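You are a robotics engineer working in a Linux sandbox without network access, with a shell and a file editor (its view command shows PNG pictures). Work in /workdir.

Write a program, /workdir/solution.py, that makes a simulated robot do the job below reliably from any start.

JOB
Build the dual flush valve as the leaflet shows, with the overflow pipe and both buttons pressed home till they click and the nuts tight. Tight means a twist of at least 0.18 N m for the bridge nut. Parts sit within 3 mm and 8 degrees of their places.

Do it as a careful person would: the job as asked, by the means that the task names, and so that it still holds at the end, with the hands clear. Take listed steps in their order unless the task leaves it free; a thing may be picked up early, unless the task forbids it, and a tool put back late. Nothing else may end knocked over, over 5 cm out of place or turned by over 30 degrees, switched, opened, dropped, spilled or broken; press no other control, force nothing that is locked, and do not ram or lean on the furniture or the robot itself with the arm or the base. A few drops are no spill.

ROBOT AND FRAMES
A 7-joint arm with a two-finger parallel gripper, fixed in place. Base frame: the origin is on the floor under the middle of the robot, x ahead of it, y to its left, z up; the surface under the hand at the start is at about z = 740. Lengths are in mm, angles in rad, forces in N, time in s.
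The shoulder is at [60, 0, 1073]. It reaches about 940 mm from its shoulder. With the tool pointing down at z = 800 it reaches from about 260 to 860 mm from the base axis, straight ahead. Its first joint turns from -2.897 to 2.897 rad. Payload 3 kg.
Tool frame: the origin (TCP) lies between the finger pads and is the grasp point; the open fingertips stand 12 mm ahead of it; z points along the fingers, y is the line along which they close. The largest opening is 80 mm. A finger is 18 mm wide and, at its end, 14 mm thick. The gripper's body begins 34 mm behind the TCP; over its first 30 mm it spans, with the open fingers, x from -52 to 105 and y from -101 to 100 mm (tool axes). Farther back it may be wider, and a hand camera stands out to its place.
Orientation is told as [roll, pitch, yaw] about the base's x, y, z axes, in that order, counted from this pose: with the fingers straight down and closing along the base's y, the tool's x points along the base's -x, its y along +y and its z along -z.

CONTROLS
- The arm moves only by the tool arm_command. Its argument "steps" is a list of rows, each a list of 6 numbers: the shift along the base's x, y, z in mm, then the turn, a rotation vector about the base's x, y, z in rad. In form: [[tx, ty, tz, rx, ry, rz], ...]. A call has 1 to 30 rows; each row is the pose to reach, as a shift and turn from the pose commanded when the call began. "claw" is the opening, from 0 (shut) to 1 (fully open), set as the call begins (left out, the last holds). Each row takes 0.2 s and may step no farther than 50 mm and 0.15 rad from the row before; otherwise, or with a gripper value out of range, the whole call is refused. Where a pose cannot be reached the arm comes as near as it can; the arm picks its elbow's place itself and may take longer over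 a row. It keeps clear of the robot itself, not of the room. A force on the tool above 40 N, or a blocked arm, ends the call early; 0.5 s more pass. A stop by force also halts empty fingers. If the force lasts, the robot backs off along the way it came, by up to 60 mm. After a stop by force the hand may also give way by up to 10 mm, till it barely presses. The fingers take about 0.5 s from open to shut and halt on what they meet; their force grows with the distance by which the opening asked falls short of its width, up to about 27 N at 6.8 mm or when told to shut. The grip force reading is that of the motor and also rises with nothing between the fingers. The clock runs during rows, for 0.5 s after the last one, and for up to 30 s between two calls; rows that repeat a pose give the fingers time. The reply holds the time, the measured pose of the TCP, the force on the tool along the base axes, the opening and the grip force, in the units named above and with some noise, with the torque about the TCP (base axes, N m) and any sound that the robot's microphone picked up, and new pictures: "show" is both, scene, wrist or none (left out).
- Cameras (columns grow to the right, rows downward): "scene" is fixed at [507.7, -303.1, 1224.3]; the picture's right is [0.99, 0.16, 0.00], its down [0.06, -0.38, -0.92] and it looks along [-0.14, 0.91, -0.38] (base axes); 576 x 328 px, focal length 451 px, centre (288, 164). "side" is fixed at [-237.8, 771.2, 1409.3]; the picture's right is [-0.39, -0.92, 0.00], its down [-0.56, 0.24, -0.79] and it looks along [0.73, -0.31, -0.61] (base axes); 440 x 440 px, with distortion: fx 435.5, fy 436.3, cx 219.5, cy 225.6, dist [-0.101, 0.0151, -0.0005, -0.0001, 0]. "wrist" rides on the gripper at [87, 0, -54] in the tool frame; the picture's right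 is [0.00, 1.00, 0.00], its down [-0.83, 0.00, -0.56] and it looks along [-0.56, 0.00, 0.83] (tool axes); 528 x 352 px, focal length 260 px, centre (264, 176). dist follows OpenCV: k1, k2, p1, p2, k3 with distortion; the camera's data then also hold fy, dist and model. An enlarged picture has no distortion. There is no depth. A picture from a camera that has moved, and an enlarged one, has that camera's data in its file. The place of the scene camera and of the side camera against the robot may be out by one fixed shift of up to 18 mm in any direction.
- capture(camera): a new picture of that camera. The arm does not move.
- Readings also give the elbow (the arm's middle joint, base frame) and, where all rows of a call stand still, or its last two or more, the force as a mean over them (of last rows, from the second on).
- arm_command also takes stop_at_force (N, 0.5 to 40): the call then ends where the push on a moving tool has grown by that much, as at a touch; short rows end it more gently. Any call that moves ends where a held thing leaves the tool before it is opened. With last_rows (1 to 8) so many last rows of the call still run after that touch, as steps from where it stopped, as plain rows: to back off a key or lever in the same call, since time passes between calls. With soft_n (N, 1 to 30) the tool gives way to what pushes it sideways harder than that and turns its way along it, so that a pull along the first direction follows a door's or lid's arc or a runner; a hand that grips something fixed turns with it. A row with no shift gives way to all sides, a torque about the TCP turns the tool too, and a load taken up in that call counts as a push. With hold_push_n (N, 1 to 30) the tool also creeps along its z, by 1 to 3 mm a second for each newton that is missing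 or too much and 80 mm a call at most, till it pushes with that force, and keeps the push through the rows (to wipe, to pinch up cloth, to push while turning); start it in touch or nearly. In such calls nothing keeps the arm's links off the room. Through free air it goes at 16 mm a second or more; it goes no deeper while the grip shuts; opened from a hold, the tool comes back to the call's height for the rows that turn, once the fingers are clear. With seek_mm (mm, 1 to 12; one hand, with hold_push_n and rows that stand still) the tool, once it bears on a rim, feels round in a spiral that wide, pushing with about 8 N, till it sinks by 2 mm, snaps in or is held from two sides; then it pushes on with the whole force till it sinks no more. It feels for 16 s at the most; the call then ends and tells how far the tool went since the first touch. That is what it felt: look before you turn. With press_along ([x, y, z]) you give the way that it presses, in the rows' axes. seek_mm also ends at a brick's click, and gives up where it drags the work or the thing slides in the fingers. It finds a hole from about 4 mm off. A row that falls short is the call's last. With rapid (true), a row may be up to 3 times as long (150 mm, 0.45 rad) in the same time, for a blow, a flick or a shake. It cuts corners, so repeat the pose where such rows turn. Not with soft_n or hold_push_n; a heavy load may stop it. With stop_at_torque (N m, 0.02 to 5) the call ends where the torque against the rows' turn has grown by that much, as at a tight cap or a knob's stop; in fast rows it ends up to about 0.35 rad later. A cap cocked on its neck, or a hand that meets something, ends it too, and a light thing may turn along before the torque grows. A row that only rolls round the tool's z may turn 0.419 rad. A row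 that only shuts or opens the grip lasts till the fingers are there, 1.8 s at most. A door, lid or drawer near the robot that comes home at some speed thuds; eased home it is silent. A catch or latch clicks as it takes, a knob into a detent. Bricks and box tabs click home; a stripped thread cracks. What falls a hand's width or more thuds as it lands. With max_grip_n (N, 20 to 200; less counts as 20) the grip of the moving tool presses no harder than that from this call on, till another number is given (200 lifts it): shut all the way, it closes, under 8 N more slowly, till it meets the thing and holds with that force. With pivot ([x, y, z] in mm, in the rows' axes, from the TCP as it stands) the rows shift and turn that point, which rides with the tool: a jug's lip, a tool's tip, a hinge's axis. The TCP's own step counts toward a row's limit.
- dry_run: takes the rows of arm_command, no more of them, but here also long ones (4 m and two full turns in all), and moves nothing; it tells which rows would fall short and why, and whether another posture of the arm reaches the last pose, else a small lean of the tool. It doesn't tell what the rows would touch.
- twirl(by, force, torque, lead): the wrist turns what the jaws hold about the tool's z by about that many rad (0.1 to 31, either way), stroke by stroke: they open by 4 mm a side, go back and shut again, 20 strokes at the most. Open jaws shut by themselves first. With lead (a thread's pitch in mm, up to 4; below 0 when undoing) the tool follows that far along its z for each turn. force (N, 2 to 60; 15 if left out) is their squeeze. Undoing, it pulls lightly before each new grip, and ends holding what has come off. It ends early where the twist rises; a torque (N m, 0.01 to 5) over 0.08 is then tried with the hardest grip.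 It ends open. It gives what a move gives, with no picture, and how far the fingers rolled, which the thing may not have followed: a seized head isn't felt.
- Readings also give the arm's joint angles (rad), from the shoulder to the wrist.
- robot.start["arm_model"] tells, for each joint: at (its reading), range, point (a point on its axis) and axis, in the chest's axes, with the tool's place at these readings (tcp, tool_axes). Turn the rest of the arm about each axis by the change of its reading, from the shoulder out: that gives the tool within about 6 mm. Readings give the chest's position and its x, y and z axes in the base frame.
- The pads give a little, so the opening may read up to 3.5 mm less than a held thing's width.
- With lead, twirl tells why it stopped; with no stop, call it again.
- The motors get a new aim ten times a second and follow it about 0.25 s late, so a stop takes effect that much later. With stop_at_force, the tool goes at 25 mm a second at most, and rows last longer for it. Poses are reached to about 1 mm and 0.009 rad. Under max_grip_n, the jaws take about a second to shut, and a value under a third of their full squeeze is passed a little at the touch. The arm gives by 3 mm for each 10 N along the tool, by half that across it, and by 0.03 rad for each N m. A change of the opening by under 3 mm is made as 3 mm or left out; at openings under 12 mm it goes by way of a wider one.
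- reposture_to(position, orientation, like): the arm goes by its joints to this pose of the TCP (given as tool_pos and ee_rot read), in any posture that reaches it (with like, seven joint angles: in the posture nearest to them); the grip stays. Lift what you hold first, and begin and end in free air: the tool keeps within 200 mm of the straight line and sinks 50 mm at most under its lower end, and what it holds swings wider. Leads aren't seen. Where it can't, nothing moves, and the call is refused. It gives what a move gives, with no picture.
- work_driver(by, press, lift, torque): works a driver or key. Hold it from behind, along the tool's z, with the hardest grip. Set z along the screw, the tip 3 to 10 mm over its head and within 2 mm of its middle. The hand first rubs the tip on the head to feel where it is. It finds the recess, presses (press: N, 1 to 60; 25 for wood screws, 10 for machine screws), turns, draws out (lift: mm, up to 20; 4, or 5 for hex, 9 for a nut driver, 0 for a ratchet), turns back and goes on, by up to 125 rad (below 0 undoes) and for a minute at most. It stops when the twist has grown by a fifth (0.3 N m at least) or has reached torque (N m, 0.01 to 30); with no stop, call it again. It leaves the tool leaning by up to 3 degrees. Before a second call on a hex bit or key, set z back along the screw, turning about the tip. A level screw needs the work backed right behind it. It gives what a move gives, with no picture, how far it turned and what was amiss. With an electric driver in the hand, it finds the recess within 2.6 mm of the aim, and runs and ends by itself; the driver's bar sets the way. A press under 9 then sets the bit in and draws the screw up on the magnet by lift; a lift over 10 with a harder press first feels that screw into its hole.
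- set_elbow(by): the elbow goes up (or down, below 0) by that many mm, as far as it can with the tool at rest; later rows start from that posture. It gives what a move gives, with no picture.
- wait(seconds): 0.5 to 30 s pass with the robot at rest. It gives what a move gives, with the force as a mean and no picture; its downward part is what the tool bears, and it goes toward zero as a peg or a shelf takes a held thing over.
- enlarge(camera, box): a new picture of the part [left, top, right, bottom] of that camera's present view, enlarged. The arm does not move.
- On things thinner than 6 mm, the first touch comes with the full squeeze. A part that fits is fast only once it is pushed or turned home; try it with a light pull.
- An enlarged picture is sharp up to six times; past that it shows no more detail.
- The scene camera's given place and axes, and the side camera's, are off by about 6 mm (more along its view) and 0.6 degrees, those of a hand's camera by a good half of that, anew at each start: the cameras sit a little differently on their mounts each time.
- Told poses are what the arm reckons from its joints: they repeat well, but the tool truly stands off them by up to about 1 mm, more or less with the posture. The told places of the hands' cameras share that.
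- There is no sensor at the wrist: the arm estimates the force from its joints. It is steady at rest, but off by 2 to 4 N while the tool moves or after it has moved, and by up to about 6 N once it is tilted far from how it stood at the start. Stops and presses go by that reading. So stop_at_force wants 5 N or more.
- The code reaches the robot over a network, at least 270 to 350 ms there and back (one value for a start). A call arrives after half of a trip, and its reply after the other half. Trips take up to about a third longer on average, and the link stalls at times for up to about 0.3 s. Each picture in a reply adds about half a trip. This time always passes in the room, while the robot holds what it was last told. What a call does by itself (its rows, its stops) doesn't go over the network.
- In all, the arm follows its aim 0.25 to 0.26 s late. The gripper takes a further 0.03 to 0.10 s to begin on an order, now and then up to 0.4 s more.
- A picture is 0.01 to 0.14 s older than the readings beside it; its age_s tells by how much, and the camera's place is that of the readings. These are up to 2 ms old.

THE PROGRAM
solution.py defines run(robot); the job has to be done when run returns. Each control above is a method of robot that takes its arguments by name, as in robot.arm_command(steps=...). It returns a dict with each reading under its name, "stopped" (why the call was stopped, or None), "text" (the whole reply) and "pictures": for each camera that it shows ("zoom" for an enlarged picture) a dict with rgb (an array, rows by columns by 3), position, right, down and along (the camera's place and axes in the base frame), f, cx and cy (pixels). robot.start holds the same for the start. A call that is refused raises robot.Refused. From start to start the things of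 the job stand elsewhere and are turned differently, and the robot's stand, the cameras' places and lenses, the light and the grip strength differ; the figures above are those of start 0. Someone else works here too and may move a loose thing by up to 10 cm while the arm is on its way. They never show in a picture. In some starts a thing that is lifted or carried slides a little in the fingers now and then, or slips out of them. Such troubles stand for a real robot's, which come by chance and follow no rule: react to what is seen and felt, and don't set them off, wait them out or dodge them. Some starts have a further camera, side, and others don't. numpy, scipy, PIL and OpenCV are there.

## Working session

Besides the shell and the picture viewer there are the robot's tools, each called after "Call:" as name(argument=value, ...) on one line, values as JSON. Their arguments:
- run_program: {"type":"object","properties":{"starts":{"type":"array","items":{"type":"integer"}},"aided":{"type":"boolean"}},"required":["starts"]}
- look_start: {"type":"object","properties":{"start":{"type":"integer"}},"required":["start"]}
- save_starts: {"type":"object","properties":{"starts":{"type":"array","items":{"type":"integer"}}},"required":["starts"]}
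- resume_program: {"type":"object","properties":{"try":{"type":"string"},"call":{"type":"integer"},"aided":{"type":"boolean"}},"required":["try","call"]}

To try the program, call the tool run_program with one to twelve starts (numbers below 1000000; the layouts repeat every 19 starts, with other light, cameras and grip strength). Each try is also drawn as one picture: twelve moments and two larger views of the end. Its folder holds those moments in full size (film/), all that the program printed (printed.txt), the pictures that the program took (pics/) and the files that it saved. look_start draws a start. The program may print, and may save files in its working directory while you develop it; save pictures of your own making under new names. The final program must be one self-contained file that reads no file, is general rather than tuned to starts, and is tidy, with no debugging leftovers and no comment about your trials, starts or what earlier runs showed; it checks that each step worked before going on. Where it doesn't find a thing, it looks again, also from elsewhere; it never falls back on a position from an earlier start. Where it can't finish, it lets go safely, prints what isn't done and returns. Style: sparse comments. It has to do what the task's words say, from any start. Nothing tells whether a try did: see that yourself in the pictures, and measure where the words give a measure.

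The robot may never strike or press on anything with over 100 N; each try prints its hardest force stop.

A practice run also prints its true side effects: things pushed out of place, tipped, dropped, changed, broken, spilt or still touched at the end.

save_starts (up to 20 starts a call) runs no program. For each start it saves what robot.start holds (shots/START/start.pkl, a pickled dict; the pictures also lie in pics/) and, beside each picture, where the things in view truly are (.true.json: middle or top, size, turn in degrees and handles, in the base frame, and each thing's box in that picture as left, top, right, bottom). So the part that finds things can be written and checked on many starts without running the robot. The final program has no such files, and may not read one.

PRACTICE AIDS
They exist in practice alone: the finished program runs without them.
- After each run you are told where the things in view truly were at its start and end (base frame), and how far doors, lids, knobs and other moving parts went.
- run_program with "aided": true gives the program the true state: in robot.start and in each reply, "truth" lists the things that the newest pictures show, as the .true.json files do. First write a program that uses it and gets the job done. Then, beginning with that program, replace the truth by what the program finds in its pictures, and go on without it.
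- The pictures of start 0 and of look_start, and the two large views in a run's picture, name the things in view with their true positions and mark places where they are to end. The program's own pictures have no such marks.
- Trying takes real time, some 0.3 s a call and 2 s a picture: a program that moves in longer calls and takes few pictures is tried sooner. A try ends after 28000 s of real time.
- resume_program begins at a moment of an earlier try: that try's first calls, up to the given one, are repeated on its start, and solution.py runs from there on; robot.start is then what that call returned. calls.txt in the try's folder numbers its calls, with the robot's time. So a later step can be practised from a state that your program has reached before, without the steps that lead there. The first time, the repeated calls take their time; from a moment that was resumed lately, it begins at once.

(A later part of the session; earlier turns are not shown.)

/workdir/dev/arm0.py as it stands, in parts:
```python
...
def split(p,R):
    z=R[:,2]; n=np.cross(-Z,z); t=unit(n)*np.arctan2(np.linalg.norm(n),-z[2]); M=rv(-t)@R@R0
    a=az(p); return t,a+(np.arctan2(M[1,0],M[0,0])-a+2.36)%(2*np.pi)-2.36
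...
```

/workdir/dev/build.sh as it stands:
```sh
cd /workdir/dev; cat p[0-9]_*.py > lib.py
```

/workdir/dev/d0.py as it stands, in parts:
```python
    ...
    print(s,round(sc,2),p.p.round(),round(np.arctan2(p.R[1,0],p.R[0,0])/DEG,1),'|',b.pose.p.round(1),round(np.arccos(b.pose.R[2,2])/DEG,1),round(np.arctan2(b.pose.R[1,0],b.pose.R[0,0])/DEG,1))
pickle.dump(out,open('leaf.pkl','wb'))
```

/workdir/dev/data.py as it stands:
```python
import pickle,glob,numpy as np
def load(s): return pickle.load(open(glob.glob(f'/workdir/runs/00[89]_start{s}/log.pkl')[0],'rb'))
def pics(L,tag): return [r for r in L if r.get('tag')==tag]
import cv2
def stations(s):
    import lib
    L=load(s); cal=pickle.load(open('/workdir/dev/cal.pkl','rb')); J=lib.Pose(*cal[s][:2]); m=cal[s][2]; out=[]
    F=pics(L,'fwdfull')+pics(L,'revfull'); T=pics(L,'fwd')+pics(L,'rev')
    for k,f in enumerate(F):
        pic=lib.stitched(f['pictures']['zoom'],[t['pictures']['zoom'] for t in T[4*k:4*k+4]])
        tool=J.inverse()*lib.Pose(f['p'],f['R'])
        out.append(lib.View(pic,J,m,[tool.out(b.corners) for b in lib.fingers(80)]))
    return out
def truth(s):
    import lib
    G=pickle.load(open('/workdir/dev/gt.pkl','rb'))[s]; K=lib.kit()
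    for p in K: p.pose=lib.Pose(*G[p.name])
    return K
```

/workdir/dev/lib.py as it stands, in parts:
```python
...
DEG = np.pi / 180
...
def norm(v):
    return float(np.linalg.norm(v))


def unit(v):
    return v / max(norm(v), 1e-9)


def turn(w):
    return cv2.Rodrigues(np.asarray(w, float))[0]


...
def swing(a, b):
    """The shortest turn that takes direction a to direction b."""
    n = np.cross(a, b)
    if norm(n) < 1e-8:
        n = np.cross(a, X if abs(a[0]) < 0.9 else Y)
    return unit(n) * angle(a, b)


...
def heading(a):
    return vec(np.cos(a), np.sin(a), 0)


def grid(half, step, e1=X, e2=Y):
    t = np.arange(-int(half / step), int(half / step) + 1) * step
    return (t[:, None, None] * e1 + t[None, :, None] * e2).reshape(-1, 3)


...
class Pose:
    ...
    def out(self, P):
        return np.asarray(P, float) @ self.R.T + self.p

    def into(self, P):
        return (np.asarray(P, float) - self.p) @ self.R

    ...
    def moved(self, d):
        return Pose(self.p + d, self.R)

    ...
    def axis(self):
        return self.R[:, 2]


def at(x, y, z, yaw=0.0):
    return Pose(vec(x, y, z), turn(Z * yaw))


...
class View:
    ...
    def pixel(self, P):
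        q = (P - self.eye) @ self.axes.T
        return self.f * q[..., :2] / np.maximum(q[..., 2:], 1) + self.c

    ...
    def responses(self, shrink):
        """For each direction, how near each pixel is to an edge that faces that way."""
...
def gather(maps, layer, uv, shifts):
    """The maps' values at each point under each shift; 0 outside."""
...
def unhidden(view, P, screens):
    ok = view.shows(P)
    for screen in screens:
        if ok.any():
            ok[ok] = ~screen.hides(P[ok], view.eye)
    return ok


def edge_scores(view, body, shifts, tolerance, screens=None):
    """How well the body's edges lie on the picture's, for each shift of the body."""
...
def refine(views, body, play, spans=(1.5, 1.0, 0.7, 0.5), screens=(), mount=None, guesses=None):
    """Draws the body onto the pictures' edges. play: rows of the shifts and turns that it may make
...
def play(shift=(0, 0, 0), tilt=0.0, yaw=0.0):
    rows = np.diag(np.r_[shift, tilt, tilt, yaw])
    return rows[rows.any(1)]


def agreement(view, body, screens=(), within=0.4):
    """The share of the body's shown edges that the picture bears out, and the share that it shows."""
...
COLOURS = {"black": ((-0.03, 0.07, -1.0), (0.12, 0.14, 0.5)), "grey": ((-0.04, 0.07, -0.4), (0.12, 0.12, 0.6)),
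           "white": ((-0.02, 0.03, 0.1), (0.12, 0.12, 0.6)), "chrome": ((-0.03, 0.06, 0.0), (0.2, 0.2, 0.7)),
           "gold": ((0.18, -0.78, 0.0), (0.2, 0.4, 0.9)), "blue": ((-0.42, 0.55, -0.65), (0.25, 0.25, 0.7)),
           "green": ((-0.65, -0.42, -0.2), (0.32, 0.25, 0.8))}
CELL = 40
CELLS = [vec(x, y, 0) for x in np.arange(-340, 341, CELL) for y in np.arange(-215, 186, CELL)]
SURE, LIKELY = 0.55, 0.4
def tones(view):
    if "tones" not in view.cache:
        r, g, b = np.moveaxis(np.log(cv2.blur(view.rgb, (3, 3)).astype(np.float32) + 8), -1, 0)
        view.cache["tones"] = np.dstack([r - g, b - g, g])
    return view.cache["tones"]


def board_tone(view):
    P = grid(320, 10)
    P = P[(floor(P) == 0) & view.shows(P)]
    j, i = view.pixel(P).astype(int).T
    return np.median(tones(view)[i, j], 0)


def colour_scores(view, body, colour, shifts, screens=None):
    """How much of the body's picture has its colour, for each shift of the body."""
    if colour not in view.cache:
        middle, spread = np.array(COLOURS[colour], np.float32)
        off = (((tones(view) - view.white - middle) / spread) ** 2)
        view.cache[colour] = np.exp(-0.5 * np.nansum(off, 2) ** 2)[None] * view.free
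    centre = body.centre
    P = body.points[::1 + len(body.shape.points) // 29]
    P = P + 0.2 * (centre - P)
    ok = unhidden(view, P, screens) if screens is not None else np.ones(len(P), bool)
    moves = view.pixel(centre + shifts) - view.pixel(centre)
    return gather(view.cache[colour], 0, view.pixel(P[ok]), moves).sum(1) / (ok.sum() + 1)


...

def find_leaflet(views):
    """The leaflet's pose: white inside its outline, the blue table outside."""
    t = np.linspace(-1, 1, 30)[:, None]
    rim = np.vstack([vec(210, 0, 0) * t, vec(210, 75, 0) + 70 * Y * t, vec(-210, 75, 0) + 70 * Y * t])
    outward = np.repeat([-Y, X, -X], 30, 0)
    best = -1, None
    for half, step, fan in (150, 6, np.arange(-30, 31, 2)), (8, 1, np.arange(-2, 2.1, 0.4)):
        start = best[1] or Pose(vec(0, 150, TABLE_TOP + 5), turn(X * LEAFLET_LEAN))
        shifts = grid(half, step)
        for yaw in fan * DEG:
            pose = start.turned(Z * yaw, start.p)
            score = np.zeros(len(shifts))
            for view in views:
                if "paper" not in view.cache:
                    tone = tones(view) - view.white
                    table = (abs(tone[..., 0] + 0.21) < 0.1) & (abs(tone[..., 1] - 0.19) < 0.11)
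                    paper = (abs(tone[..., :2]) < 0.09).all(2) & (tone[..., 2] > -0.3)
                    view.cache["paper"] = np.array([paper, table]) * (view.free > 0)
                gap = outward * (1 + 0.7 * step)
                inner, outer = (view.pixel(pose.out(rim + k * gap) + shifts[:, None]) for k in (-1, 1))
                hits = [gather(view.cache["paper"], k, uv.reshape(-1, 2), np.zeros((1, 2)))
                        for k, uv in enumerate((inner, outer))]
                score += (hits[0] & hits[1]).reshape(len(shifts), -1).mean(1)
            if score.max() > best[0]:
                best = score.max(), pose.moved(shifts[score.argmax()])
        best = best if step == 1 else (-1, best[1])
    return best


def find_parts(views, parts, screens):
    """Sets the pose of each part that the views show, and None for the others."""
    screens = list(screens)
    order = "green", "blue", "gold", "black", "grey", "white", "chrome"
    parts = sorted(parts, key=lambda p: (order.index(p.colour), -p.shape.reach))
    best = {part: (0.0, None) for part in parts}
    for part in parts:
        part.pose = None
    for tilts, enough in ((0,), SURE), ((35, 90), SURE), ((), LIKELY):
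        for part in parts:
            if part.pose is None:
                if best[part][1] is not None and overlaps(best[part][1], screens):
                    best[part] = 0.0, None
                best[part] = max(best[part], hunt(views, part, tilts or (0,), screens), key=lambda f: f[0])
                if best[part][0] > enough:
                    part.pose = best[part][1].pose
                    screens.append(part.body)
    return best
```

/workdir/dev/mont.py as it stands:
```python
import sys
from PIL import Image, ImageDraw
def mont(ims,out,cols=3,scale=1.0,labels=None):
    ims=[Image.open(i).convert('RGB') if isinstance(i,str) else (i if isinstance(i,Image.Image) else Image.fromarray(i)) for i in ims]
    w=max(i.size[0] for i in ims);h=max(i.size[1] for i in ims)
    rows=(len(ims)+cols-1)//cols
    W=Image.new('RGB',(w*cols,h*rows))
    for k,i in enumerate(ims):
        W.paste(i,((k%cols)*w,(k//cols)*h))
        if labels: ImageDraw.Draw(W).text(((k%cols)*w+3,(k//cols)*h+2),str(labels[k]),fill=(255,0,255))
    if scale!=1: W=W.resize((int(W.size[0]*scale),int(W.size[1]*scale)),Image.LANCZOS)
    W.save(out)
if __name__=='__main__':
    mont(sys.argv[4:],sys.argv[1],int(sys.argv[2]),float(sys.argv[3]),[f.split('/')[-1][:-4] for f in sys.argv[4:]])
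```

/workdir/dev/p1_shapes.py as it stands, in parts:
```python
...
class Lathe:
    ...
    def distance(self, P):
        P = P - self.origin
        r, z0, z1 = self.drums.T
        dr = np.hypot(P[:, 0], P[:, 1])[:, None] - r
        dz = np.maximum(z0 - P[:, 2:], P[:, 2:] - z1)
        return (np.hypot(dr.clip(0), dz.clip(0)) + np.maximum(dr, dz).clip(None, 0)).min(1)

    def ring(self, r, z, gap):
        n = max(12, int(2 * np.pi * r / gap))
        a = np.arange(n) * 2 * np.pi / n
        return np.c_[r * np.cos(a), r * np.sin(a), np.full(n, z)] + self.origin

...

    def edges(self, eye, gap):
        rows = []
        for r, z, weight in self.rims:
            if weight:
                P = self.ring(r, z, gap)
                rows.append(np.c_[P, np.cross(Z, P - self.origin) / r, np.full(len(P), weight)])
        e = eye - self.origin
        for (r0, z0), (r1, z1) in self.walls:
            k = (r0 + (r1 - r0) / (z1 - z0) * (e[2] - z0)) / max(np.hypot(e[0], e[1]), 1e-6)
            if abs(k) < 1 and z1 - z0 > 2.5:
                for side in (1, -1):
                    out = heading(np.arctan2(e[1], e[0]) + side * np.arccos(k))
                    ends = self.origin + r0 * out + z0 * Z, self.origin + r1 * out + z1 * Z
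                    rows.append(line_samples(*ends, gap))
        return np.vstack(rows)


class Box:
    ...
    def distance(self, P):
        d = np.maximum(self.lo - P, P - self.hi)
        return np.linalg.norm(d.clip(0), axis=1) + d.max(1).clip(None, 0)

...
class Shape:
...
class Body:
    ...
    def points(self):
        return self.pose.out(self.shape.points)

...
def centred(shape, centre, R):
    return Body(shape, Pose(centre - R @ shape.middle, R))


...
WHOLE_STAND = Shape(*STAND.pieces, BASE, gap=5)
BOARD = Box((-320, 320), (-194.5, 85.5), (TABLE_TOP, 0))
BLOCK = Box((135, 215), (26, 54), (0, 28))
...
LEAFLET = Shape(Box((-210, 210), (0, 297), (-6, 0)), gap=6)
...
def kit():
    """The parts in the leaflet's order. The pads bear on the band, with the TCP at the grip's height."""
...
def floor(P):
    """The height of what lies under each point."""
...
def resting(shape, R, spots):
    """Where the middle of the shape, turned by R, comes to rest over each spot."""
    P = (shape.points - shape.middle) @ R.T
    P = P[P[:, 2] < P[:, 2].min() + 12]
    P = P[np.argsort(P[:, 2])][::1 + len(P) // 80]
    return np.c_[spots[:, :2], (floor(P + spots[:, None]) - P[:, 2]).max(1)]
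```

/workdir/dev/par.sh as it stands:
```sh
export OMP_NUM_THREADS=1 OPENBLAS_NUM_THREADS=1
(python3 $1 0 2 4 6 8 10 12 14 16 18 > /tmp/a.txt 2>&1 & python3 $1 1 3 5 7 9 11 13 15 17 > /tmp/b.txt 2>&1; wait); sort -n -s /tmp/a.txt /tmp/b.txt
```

View /workdir/v1.png

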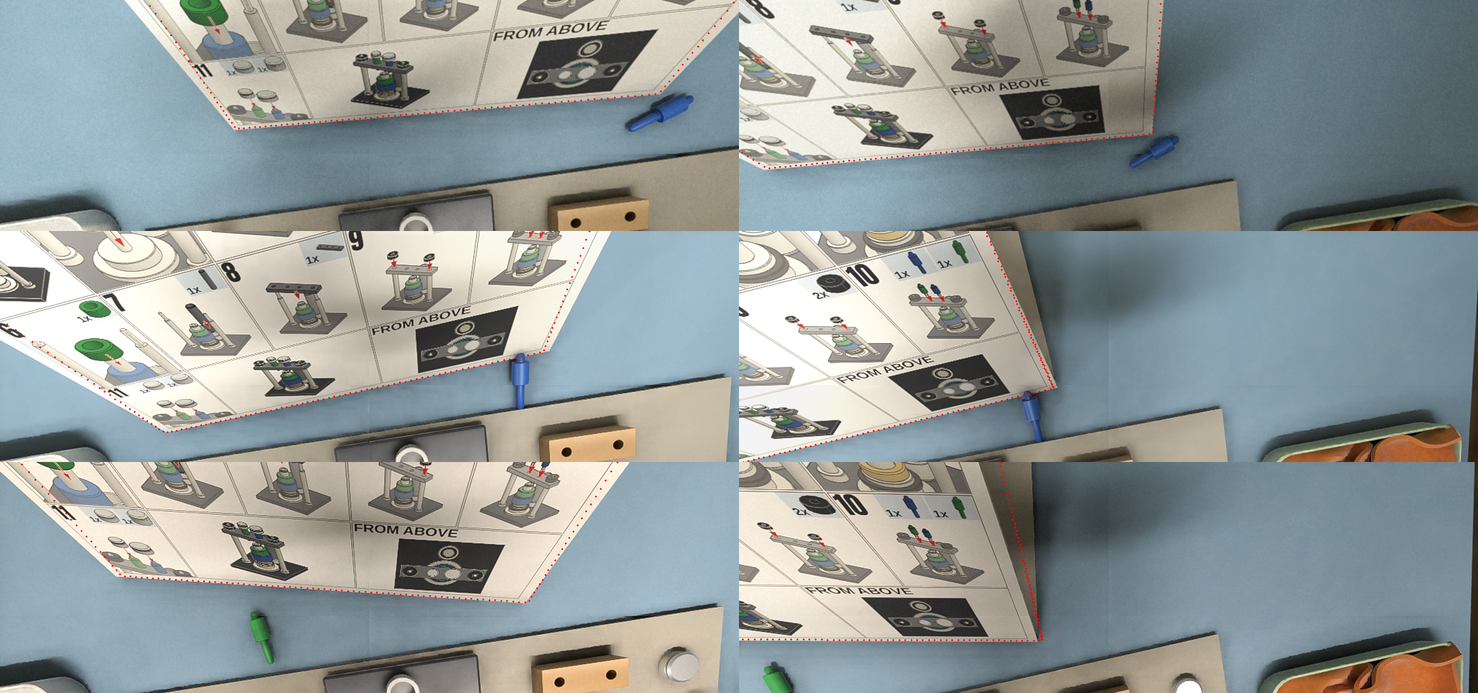

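```bash
cd /workdir/dev; python3 - <<'E'
import json,glob,pickle
from lib import *
from data import *
from mont import mont
cal=pickle.load(open('cal.pkl','rb')); seen=set()
for s in range(19):
  for f in glob.glob(f'/workdir/shots/{s}/pics/*.true.json'):
    for t in json.load(open(f))['things']:
        if 'towel' in t['name'] and (t['name'],str(t.get('size'))) not in seen: seen.add((t['name'],str(t.get('size')))); print(s,t,Pose(*cal[s][:2]).into(t.get('centre',[0,0,0])).round())
def ortho(v,z,x0,x1,y0,y1,k):
    xs=np.arange(x0,x1,1/k); ys=np.arange(y1,y0,-1/k)
    uv=v.pixel(np.stack(np.broadcast_arrays(xs[None],ys[:,None],z),-1)).astype(np.float32)
    return cv2.remap(v.rgb,uv[...,0],uv[...,1],cv2.INTER_LINEAR)
V=stations(3); I=[]
for (a,b),x0 in (((0,2),-600),((1,4),300)):
    zs=np.arange(-10,120,3); 
    C=np.array([cv2.blur(abs(np.log(ortho(V[a],z,x0,x0+300,-240,160,1)+8.)-np.log(ortho(V[b],z,x0,x0+300,-240,160,1)+8.)-(board_tone(V[a])[2]-board_tone(V[b])[2])).sum(2),(25,25)) for z in zs])
    H=zs[C.argmin(0)]; print(H[40:380:30,10::25]); I+=[ortho(V[a],40,x0,x0+300,-240,160,1),ortho(V[b],40,x0,x0+300,-240,160,1)]
mont(I,'../v1.png',4)
E
```

```text
6 {'name': 'apricot towel', 'centre': [747.0, 201.0, 759.0], 'corners': [[622.0, 203.0, 747.0], [755.0, 77.0, 747.0], [885.0, 207.0, 762.0], [754.0, 338.0, 747.0]], 'top_z': 792.0, 'own_corners': [[622.0, 203.0, 747.0], [755.0, 77.0, 747.0], [871.0, 211.0, 792.0], [754.0, 338.0, 747.0]], 'lies_open': 0.3, 'box': [170, 211, 294, 305]} [456. -77.  10.]
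8 {'name': 'towel basket', 'centre': [681.0, 136.0, 757.0], 'size': [200.0, 200.0, 35.0], 'yaw': -45.0, 'tilt': 0, 'foot_top_z': [740.0, 775.0], 'box': [148, 173, 313, 299]} [454. -70.   8.]
[[ -4  20  41  68  80  80  41  26  26  29 -10 -10]
 [  2  41  38  47  14   2  -4   5  14  41  -1   2]
 [  8  35  56  59  77 119   2  -4  -1  38  20  32]
 [ -4  23  44  68  92 119 119  -4  -4  11  41  59]
 [-10   2  32  50  47  74  26  59 -10  11  44  -1]
 [ 71 -10  11  38  44  80  23  71  86  62  41  26]
 [119 -10 -10   2  29  59  26  44  68  89  41 -10]
 [113 119 116 119 119 119  17  26  14  20  41  32]
 [ 83  74 116 119  86  95 119  -1  -4   8  41  -1]
 [ 83  44 116 119  86  71  98 119  -1   5 -10 -10]
 [ 83  23 116 119  86  71  77 104 119 -10 -10 -10]
 [ 83  23 116 119  86  71  53 104 119 119 104 107]]
[[ 77  29 -10 -10 -10  80  80  68  47  26   8 116]
 [ 74 -10 -10 -10  98  98  86  65  47  26   8 101]
 [-10  -7 -10   5   5   5   5   5   5  26   5  71]
 [ -4   5  -7  53 113 119 113  89  68 116 107  71]
 [ 23   2  11   2  -7 -10  32  20  17  92  65  71]
 [ 50  -1  17   2 -10  74  50  38 104  92  56  71]
 [ -7  -1 -10  35  32  56  74  62 104  92  56  71]
 [-10  -1  -7   8  71   5  26  29 110  92  56  71]
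 [-10   2  -7  26  44  29  11   2 113  92  65  71]
 [ 14 -10 -10 -10   5 119 119 119 110  92  65  35]
 [  5 -10  17   2 116 119 104 104  95  92  65  47]
 [-10 -10 -10 119 116 119 116  50  56  68  65  71]]
```

```bash
cd /workdir/dev; python3 - <<'E'
s=open('p3_find.py').read()
leaf=s[s.index('def find_leaflet'):s.index('def find_parts')]
head=s[:s.index('def colour_scores')]
new='''def likeness(view, colour):
    if colour not in view.cache:
        middle, spread = np.array(COLOURS[colour], np.float32)
        off = np.nansum(((tones(view) - view.white - middle) / spread) ** 2, 2)
        view.cache[colour] = (np.exp(-0.5 * off ** 2) * view.free).astype(np.float32)
    return view.cache[colour]


def colour_scores(view, body, colour, shifts, screens=()):
    """Whether the body's picture has its colour, from 0.1 to 1, for each shift of the body."""
    centre = body.centre
    P = body.pose.out(body.shape.points[::1 + len(body.shape.points) // 29])
    P = P + 0.2 * (centre - P)
    P = P[unhidden(view, P, screens)]
    moves = view.pixel(centre + shifts) - view.pixel(centre)
    share = gather(likeness(view, colour)[None], 0, view.pixel(P), moves).sum(1) / (len(P) + 1)
    return np.minimum(1, 0.1 + 1.8 * share)


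def attitudes(shape, tilts):
    if not shape.round:
        return [turn(Z * a) for a in np.arange(0, 180, 4) * DEG] if 0 in tilts else []
    turns = []
    for tilt in np.array(tilts) * DEG:
        n = 1 + int(np.sin(tilt) * max(14, 0.8 * shape.reach))
        turns += [turn(tilt * heading(2 * np.pi * k / n)) for k in range(n)]
    return turns


def best_match(views, part, R, spots, tolerance):
    """The best of the spots for the part resting in this attitude, by the two views that suit it best."""
    centres = resting(part.shape, R, spots)
    body = centred(part.shape, centres.mean(0), R)
    shifts = centres - body.centre
    scores = [edge_scores(view, body, shifts, tolerance) * colour_scores(view, body, part.colour, shifts)
              for view in views]
    scores = np.sort(scores, 0)[-2:].mean(0)
    return float(scores.max()), centred(part.shape, centres[scores.argmax()], R)


def belief(views, part, body, screens):
    """How well the views that show it bear this body out, from 0 to 1."""
    total, seen = 0.0, 0.1
    for view in views:
        share, shown = agreement(view, body, screens)
        total += shown * share * colour_scores(view, body, part.colour, np.zeros((1, 3)), screens)[0]
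        seen += shown
    return total / seen


def settle(views, part, body, screens, spans=(2.5, 1.5, 1.0, 0.6)):
    """Refines a guess; one that stands upright stays so."""
    if body.pose.axis[2] > 0.9999:
        free = play((3, 3, 0.2), yaw=0 if part.shape.round else 0.05)
    else:
        free = play((3, 3, 1.5), 0.15, 0.15)
    body = refine(views, body, free, spans, screens)
    return belief(views, part, body, screens), body


def near(bodies, point, views, within):
    """The bodies that may stand between the views and the point."""
    rays = np.vstack([point + unit(v.eye - point) * np.arange(0, 300, 10)[:, None] for v in views])
    return [b for b in bodies if b.distance(rays).min() < within]


def on_level(body):
    return np.ptp(floor(body.centre + 1.2 * (body.points - body.centre))) == 0


def identify(views, part, seed, screens, half=12):
    """The part's likeliest pose near the seed, in any attitude, with the belief in it."""
    screens = near(screens, seed.centre, views, seed.shape.reach)
    spots = seed.centre + grid(half, 2)
    flat = turn(swing(seed.pose.axis, Z * np.sign(seed.pose.axis[2] + 0.5))) @ seed.pose.R
    flat = flat if flat[2, 2] > 0 else flat @ turn(np.pi * X)
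    best = settle(views, part, best_match(views, part, flat, spots, 1.5)[1], screens)
    if best[0] > SURE and on_level(best[1]):
        return best
    if part.shape.round:
        turns = attitudes(part.shape, (18, 33, 48, 65, 80, 90, 100, 180))
    else:
        turns = [flat @ turn(w) for w in (0.2 * X, -0.2 * X, 0.07 * Y, -0.07 * Y)]
    guesses = sorted((best_match(views, part, R, spots, 2) for R in turns), key=lambda g: -g[0])
    for _, body in guesses[:6]:
        score, body = settle(views, part, body, screens)
        score *= 0.95 if body.pose.axis[2] > -0.9 else 0.88
        if score > best[0] and body.pose.axis[2] < np.cos(3 * DEG):
            best = score, body
    return best


def overlaps(body, others):
    P = body.points
    return any(norm(other.centre - body.centre) < other.shape.reach + body.shape.reach
               and np.mean(other.distance(P) < -1.5) > 0.05 for other in others)


def unexplained(view, known):
    """The picture's edges, less those of the board and of the known bodies."""
    edgy = cv2.resize((view.responses(2.0).max(0) > 0.3).astype(np.uint8), view.size) * view.free
    for body in known:
        for piece in body.shape.pieces:
            for P in piece.hulls():
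                cv2.fillConvexPoly(edgy, cv2.convexHull(view.pixel(body.pose.out(P)).astype(np.int32)), 0)
    rim = view.pixel(BOARD.edges(view.eye, 2)[:, :3]).astype(np.int32)
    cv2.polylines(edgy, rim[:, None].repeat(2, 1), False, 0, 7)
    return cv2.morphologyEx(edgy, cv2.MORPH_OPEN, np.ones((4, 4)))


def candidates(views, part, tilts, known):
    """Rough poses of the part anywhere in the work area, the likeliest first."""
    marks = [(unexplained(view, known) * (likeness(view, part.colour) > 0.5))[None] for view in views]
    turns = attitudes(part.shape, tilts)
    seeds = []
    for cell in CELLS:
        spots = cell + grid(CELL / 2, 3.3)
        P = spots + Z * (floor(cell) + min(part.shape.middle[2], 12))
        shown = [view for view, mark in zip(views, marks)
                 if gather(mark, 0, view.pixel(P), np.zeros((1, 2))).mean() > 0.02]
        if len(shown) > 1:
            seeds += [best_match(shown, part, R, spots, 3) for R in turns]
    found = []
    for score, seed in sorted(seeds, key=lambda s: -s[0])[:200]:
        if score > 0.12 and all(norm(seed.centre - b.centre) > 15 for _, b in found) and not overlaps(seed, known):
            found.append((score, seed))
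    return found[:4]


'''
open('p3_find.py','w').write(head+new+leaf.rstrip()+'\n')
s=open('p1_shapes.py').read()
s=s.replace('''    def edges(self, eye, gap):
        rows = []''','''    def hulls(self):
        return [np.vstack([self.ring(r + 1.5, z, 6) for z in (z0 - 1.5, z1 + 1.5)]) for r, z0, z1 in self.drums]

    def edges(self, eye, gap):
        rows = []''')
s=s.replace('''    def edges(self, eye, gap):
        c = self.corners''','''    def hulls(self):
        return [self.corners + 2 * np.sign(self.corners - self.corners.mean(0))]

    def edges(self, eye, gap):
        c = self.corners''')
s=s.replace("P = P[np.argsort(P[:, 2])][::1 + len(P) // 80]","P = P[np.argsort(P[:, 2])][::1 + len(P) // 40]")
open('p1_shapes.py','w').write(s)
E
sh build.sh; cat > d1.py <<'E'
from lib import *
from data import *
import time,sys
for s in map(int,sys.argv[1:]):
    V=stations(s); T=truth(s); K=kit()
    for v in V: v.white=board_tone(v)
    O=at(0,0,0); known=[Body(WHOLE_STAND,O),Body(Shape(BLOCK),O),Body(LEAFLET,Pose(*pickle.load(open('leaf.pkl','rb'))[s]).moved(3*Z))]
    t=time.time(); line=[]; order = "green", "blue", "gold", "black", "grey", "white", "chrome"
    for p in sorted(K, key=lambda p: (order.index(p.colour), -p.shape.reach)):
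        same=[q for q in T if q.shape.reach==p.shape.reach and q.colour==p.colour]
        txt=p.name.split()[0][0]+p.name.split()[-1][:3]
        for tilts in (0,),(35,90):
            C=candidates(V,p,tilts,known)
            hit=[[q for q in same if norm(q.body.centre-b.centre)<12] for _,b in C]
            txt+=':'+','.join('%.0f%s'%(100*c[0],'+' if h else '') for c,h in zip(C[:3],hit))
            g=[h[0] for h in hit if h]
            if g and (g[0].pose.axis[2]>.9 or tilts[0]): break
        g=g[0] if g else same[0]; T.remove(g); known.append(g.body)
        line.append(txt+('*' if g.pose.axis[2]<.99 else ''))
    print('%2d'%s,'%2.0fs'%(time.time()-t),*line,flush=True)
E
timeout 550 sh par.sh d1.py
```

```text
 0  9s sflo:62+,22,18 grod:47+ lflo:41+,19,12 brod:31,23,14:52+,39,33* brin:71+ fsea:72+,32,27 lnut:58+,54+,40 rnut:54+,40,34 vbri:37,37,37: opip:62+,37,34 ltub:56+,31,30 lbut:69+,48,46 sbut:63+,44,36
 1 14s sflo:38+* grod:50+ lflo:59+,18,16 brod:51+,14 brin:63+ fsea:70+,31,28 lnut:58+,47+,37 rnut:47+,37,34 vbri:43,41,40+ opip:57+,40,30 ltub:34,31,28:60+,50,44* lbut:57+,43,37 sbut:52+,43,34:52+,50,48*
 2 10s sflo:63+ grod:57+,17 lflo:55+ brod:53+,14 brin:63+ fsea:71+,33,31 lnut:57+,36,35 rnut:36,35,32:45,39,37* vbri:43,39,38: opip:61+,43,36 ltub:58+,38,29 lbut:67+,45,43:62+,59,59* sbut:66+,45,40
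 3  7s sflo:63+,12 grod:46+ lflo:67+ brod:50+ brin:49+ fsea:71+,27,24 lnut:59+,47+,39 rnut:47+,39,33 vbri:49+,40,38 opip:62+,39,33 ltub:46+,32,30 lbut:66+,54,41 sbut:52+,41,35
 4  7s sflo:63+,15 grod:54+,17 lflo:62+,23,17 brod:29,21:49+,31,31* brin:68+,22 fsea:71+,31,30 lnut:58+,43+,35 rnut:43+,35,34 vbri:50+,40,38 opip:57+,30,27 ltub:45+,30,30 lbut:59+,53,34 sbut:61+,36,32
 5  7s sflo:37+,17,15* grod:32,25:60+,45,37* lflo:62+,14 brod:53+,16 brin:44+ fsea:71+,36,26 lnut:63+,56+,40 rnut:56+,40,33 vbri:42+,42,39 opip:63+,47,34 ltub:58+,31,30 lbut:61+,52,47 sbut:70+,45,29
 6  7s sflo:57+ grod:: lflo:30+ brod:: brin:66+ fsea:71+,32,27 lnut:58+,58+,34 rnut:58+,34,33 vbri:45,43,40: opip:59+,35,29 ltub:56+,31,31 lbut:68+,52,36 sbut:61+,32,31
 7  8s sflo:60+ grod:35+ lflo:64+,24 brod:51+ brin:48+ fsea:71+,31,29 lnut:58+,57+,38 rnut:57+,38,27 vbri:48+,42,41 opip:58+,41,34 ltub:53+,30,29 lbut:57,35,33:61,57,46* sbut:66+,37,36
 8  7s sflo:57+ grod:42+,20 lflo:69+,22 brod:: brin:59+ fsea:71+,34,34 lnut:62+,58+,39 rnut:58+,39,35 vbri:43+,42,40 opip:63+,44,34 ltub:57+,35,35 lbut:69+,51,49 sbut:64+,44,37
 9  7s sflo:15:21,17,13* grod:49+,13 lflo:67+,19,18 brod:54+ brin:68+ fsea:72+,30,27 lnut:61+,35,34 rnut:35,34,33:45,40,39* vbri:43,42+,41 opip:60+,43,32 ltub:59+,36,33 lbut:70+,38,37 sbut:46+,44,30
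10  7s sflo:36+,16 grod:52+ lflo:21+ brod:55+,17 brin:72+,14 fsea:71+,30,26 lnut:56+,54+,37 rnut:54+,37,37 vbri:39,38,37: opip:61+,37,33 ltub:55+,33,29 lbut:72+,49,38 sbut:69+,36,34
11  8s sflo:14:30,26* grod:48+ lflo:66+,23 brod:53+,13 brin:55+ fsea:70+,34,34 lnut:49+,48+,35 rnut:48+,35,33:62+,47,46* vbri:39,39,39: opip:62+,35,31 ltub:53+,31,29 lbut:62+,52,34 sbut:65+,43,36
12  7s sflo:50+,15 grod:53+ lflo:64+,26,12 brod:48+ brin::* fsea:70+,27,26 lnut:61+,38,30+ rnut:38,30+,30:48,40,39* vbri:47+,44,42 opip:61+,48,31 ltub:59+,32,32 lbut:69+,56,43 sbut:69+,42,40
13  7s sflo:68+ grod:53+ lflo:63+,15 brod:57+ brin::* fsea:72+,35,27 lnut:55+,53+,41 rnut:53+,41,34 vbri:37,36,36: opip:63+,36,32 ltub:55+,32,28 lbut:68+,46,41 sbut:55+,41,36
14  6s sflo:52+,14 grod:30+ lflo:52+ brod:53+ brin:43+ fsea:71+,29,24 lnut:55+,54+,32 rnut:54+,32,32 vbri:43,42,39: opip:58+,29,28 ltub:49+,30,27 lbut:60+,47,36 sbut:66+,37,30
15  7s sflo:67+ grod:51+ lflo:66+,14 brod:53+ brin:62+ fsea:72+,26,23 lnut:52+,48+,38 rnut:48+,38,34:52+,48,40* vbri:47+,38,37 opip:62+,45,31 ltub:58+,30,29 lbut:71+,48,37 sbut:61+,42,39
16  6s sflo:54+,16,13 grod:56+ lflo:36+,14 brod:52+ brin:65+ fsea:72+,26,24 lnut:61+,51+,35 rnut:51+,35,30* vbri:41,39,39+ opip:60+,36,34 ltub:54+,33,29 lbut:70+,49,35 sbut:69+,35,35
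17  7s sflo:66+,21,17 grod:53+ lflo:54+,16 brod:54+ brin:73+,19,16 fsea:71+,35,23 lnut:47+,37+,34* rnut:37+,34,29 vbri:50+,45,43 opip:58+,39,36 ltub:56+,30,27 lbut:67+,52,34 sbut:64+,40,35
18  9s sflo:43+,20,20 grod:52+ lflo:68+,28,13 brod:54+ brin:64+ fsea:71+,32,32 lnut:58+,46+,40 rnut:46+,40,36* vbri:46+,43,40 opip:60+,35,29 ltub:40+,31,30 lbut:72+,48,42 sbut:51+,42,38:61,58,56*
```

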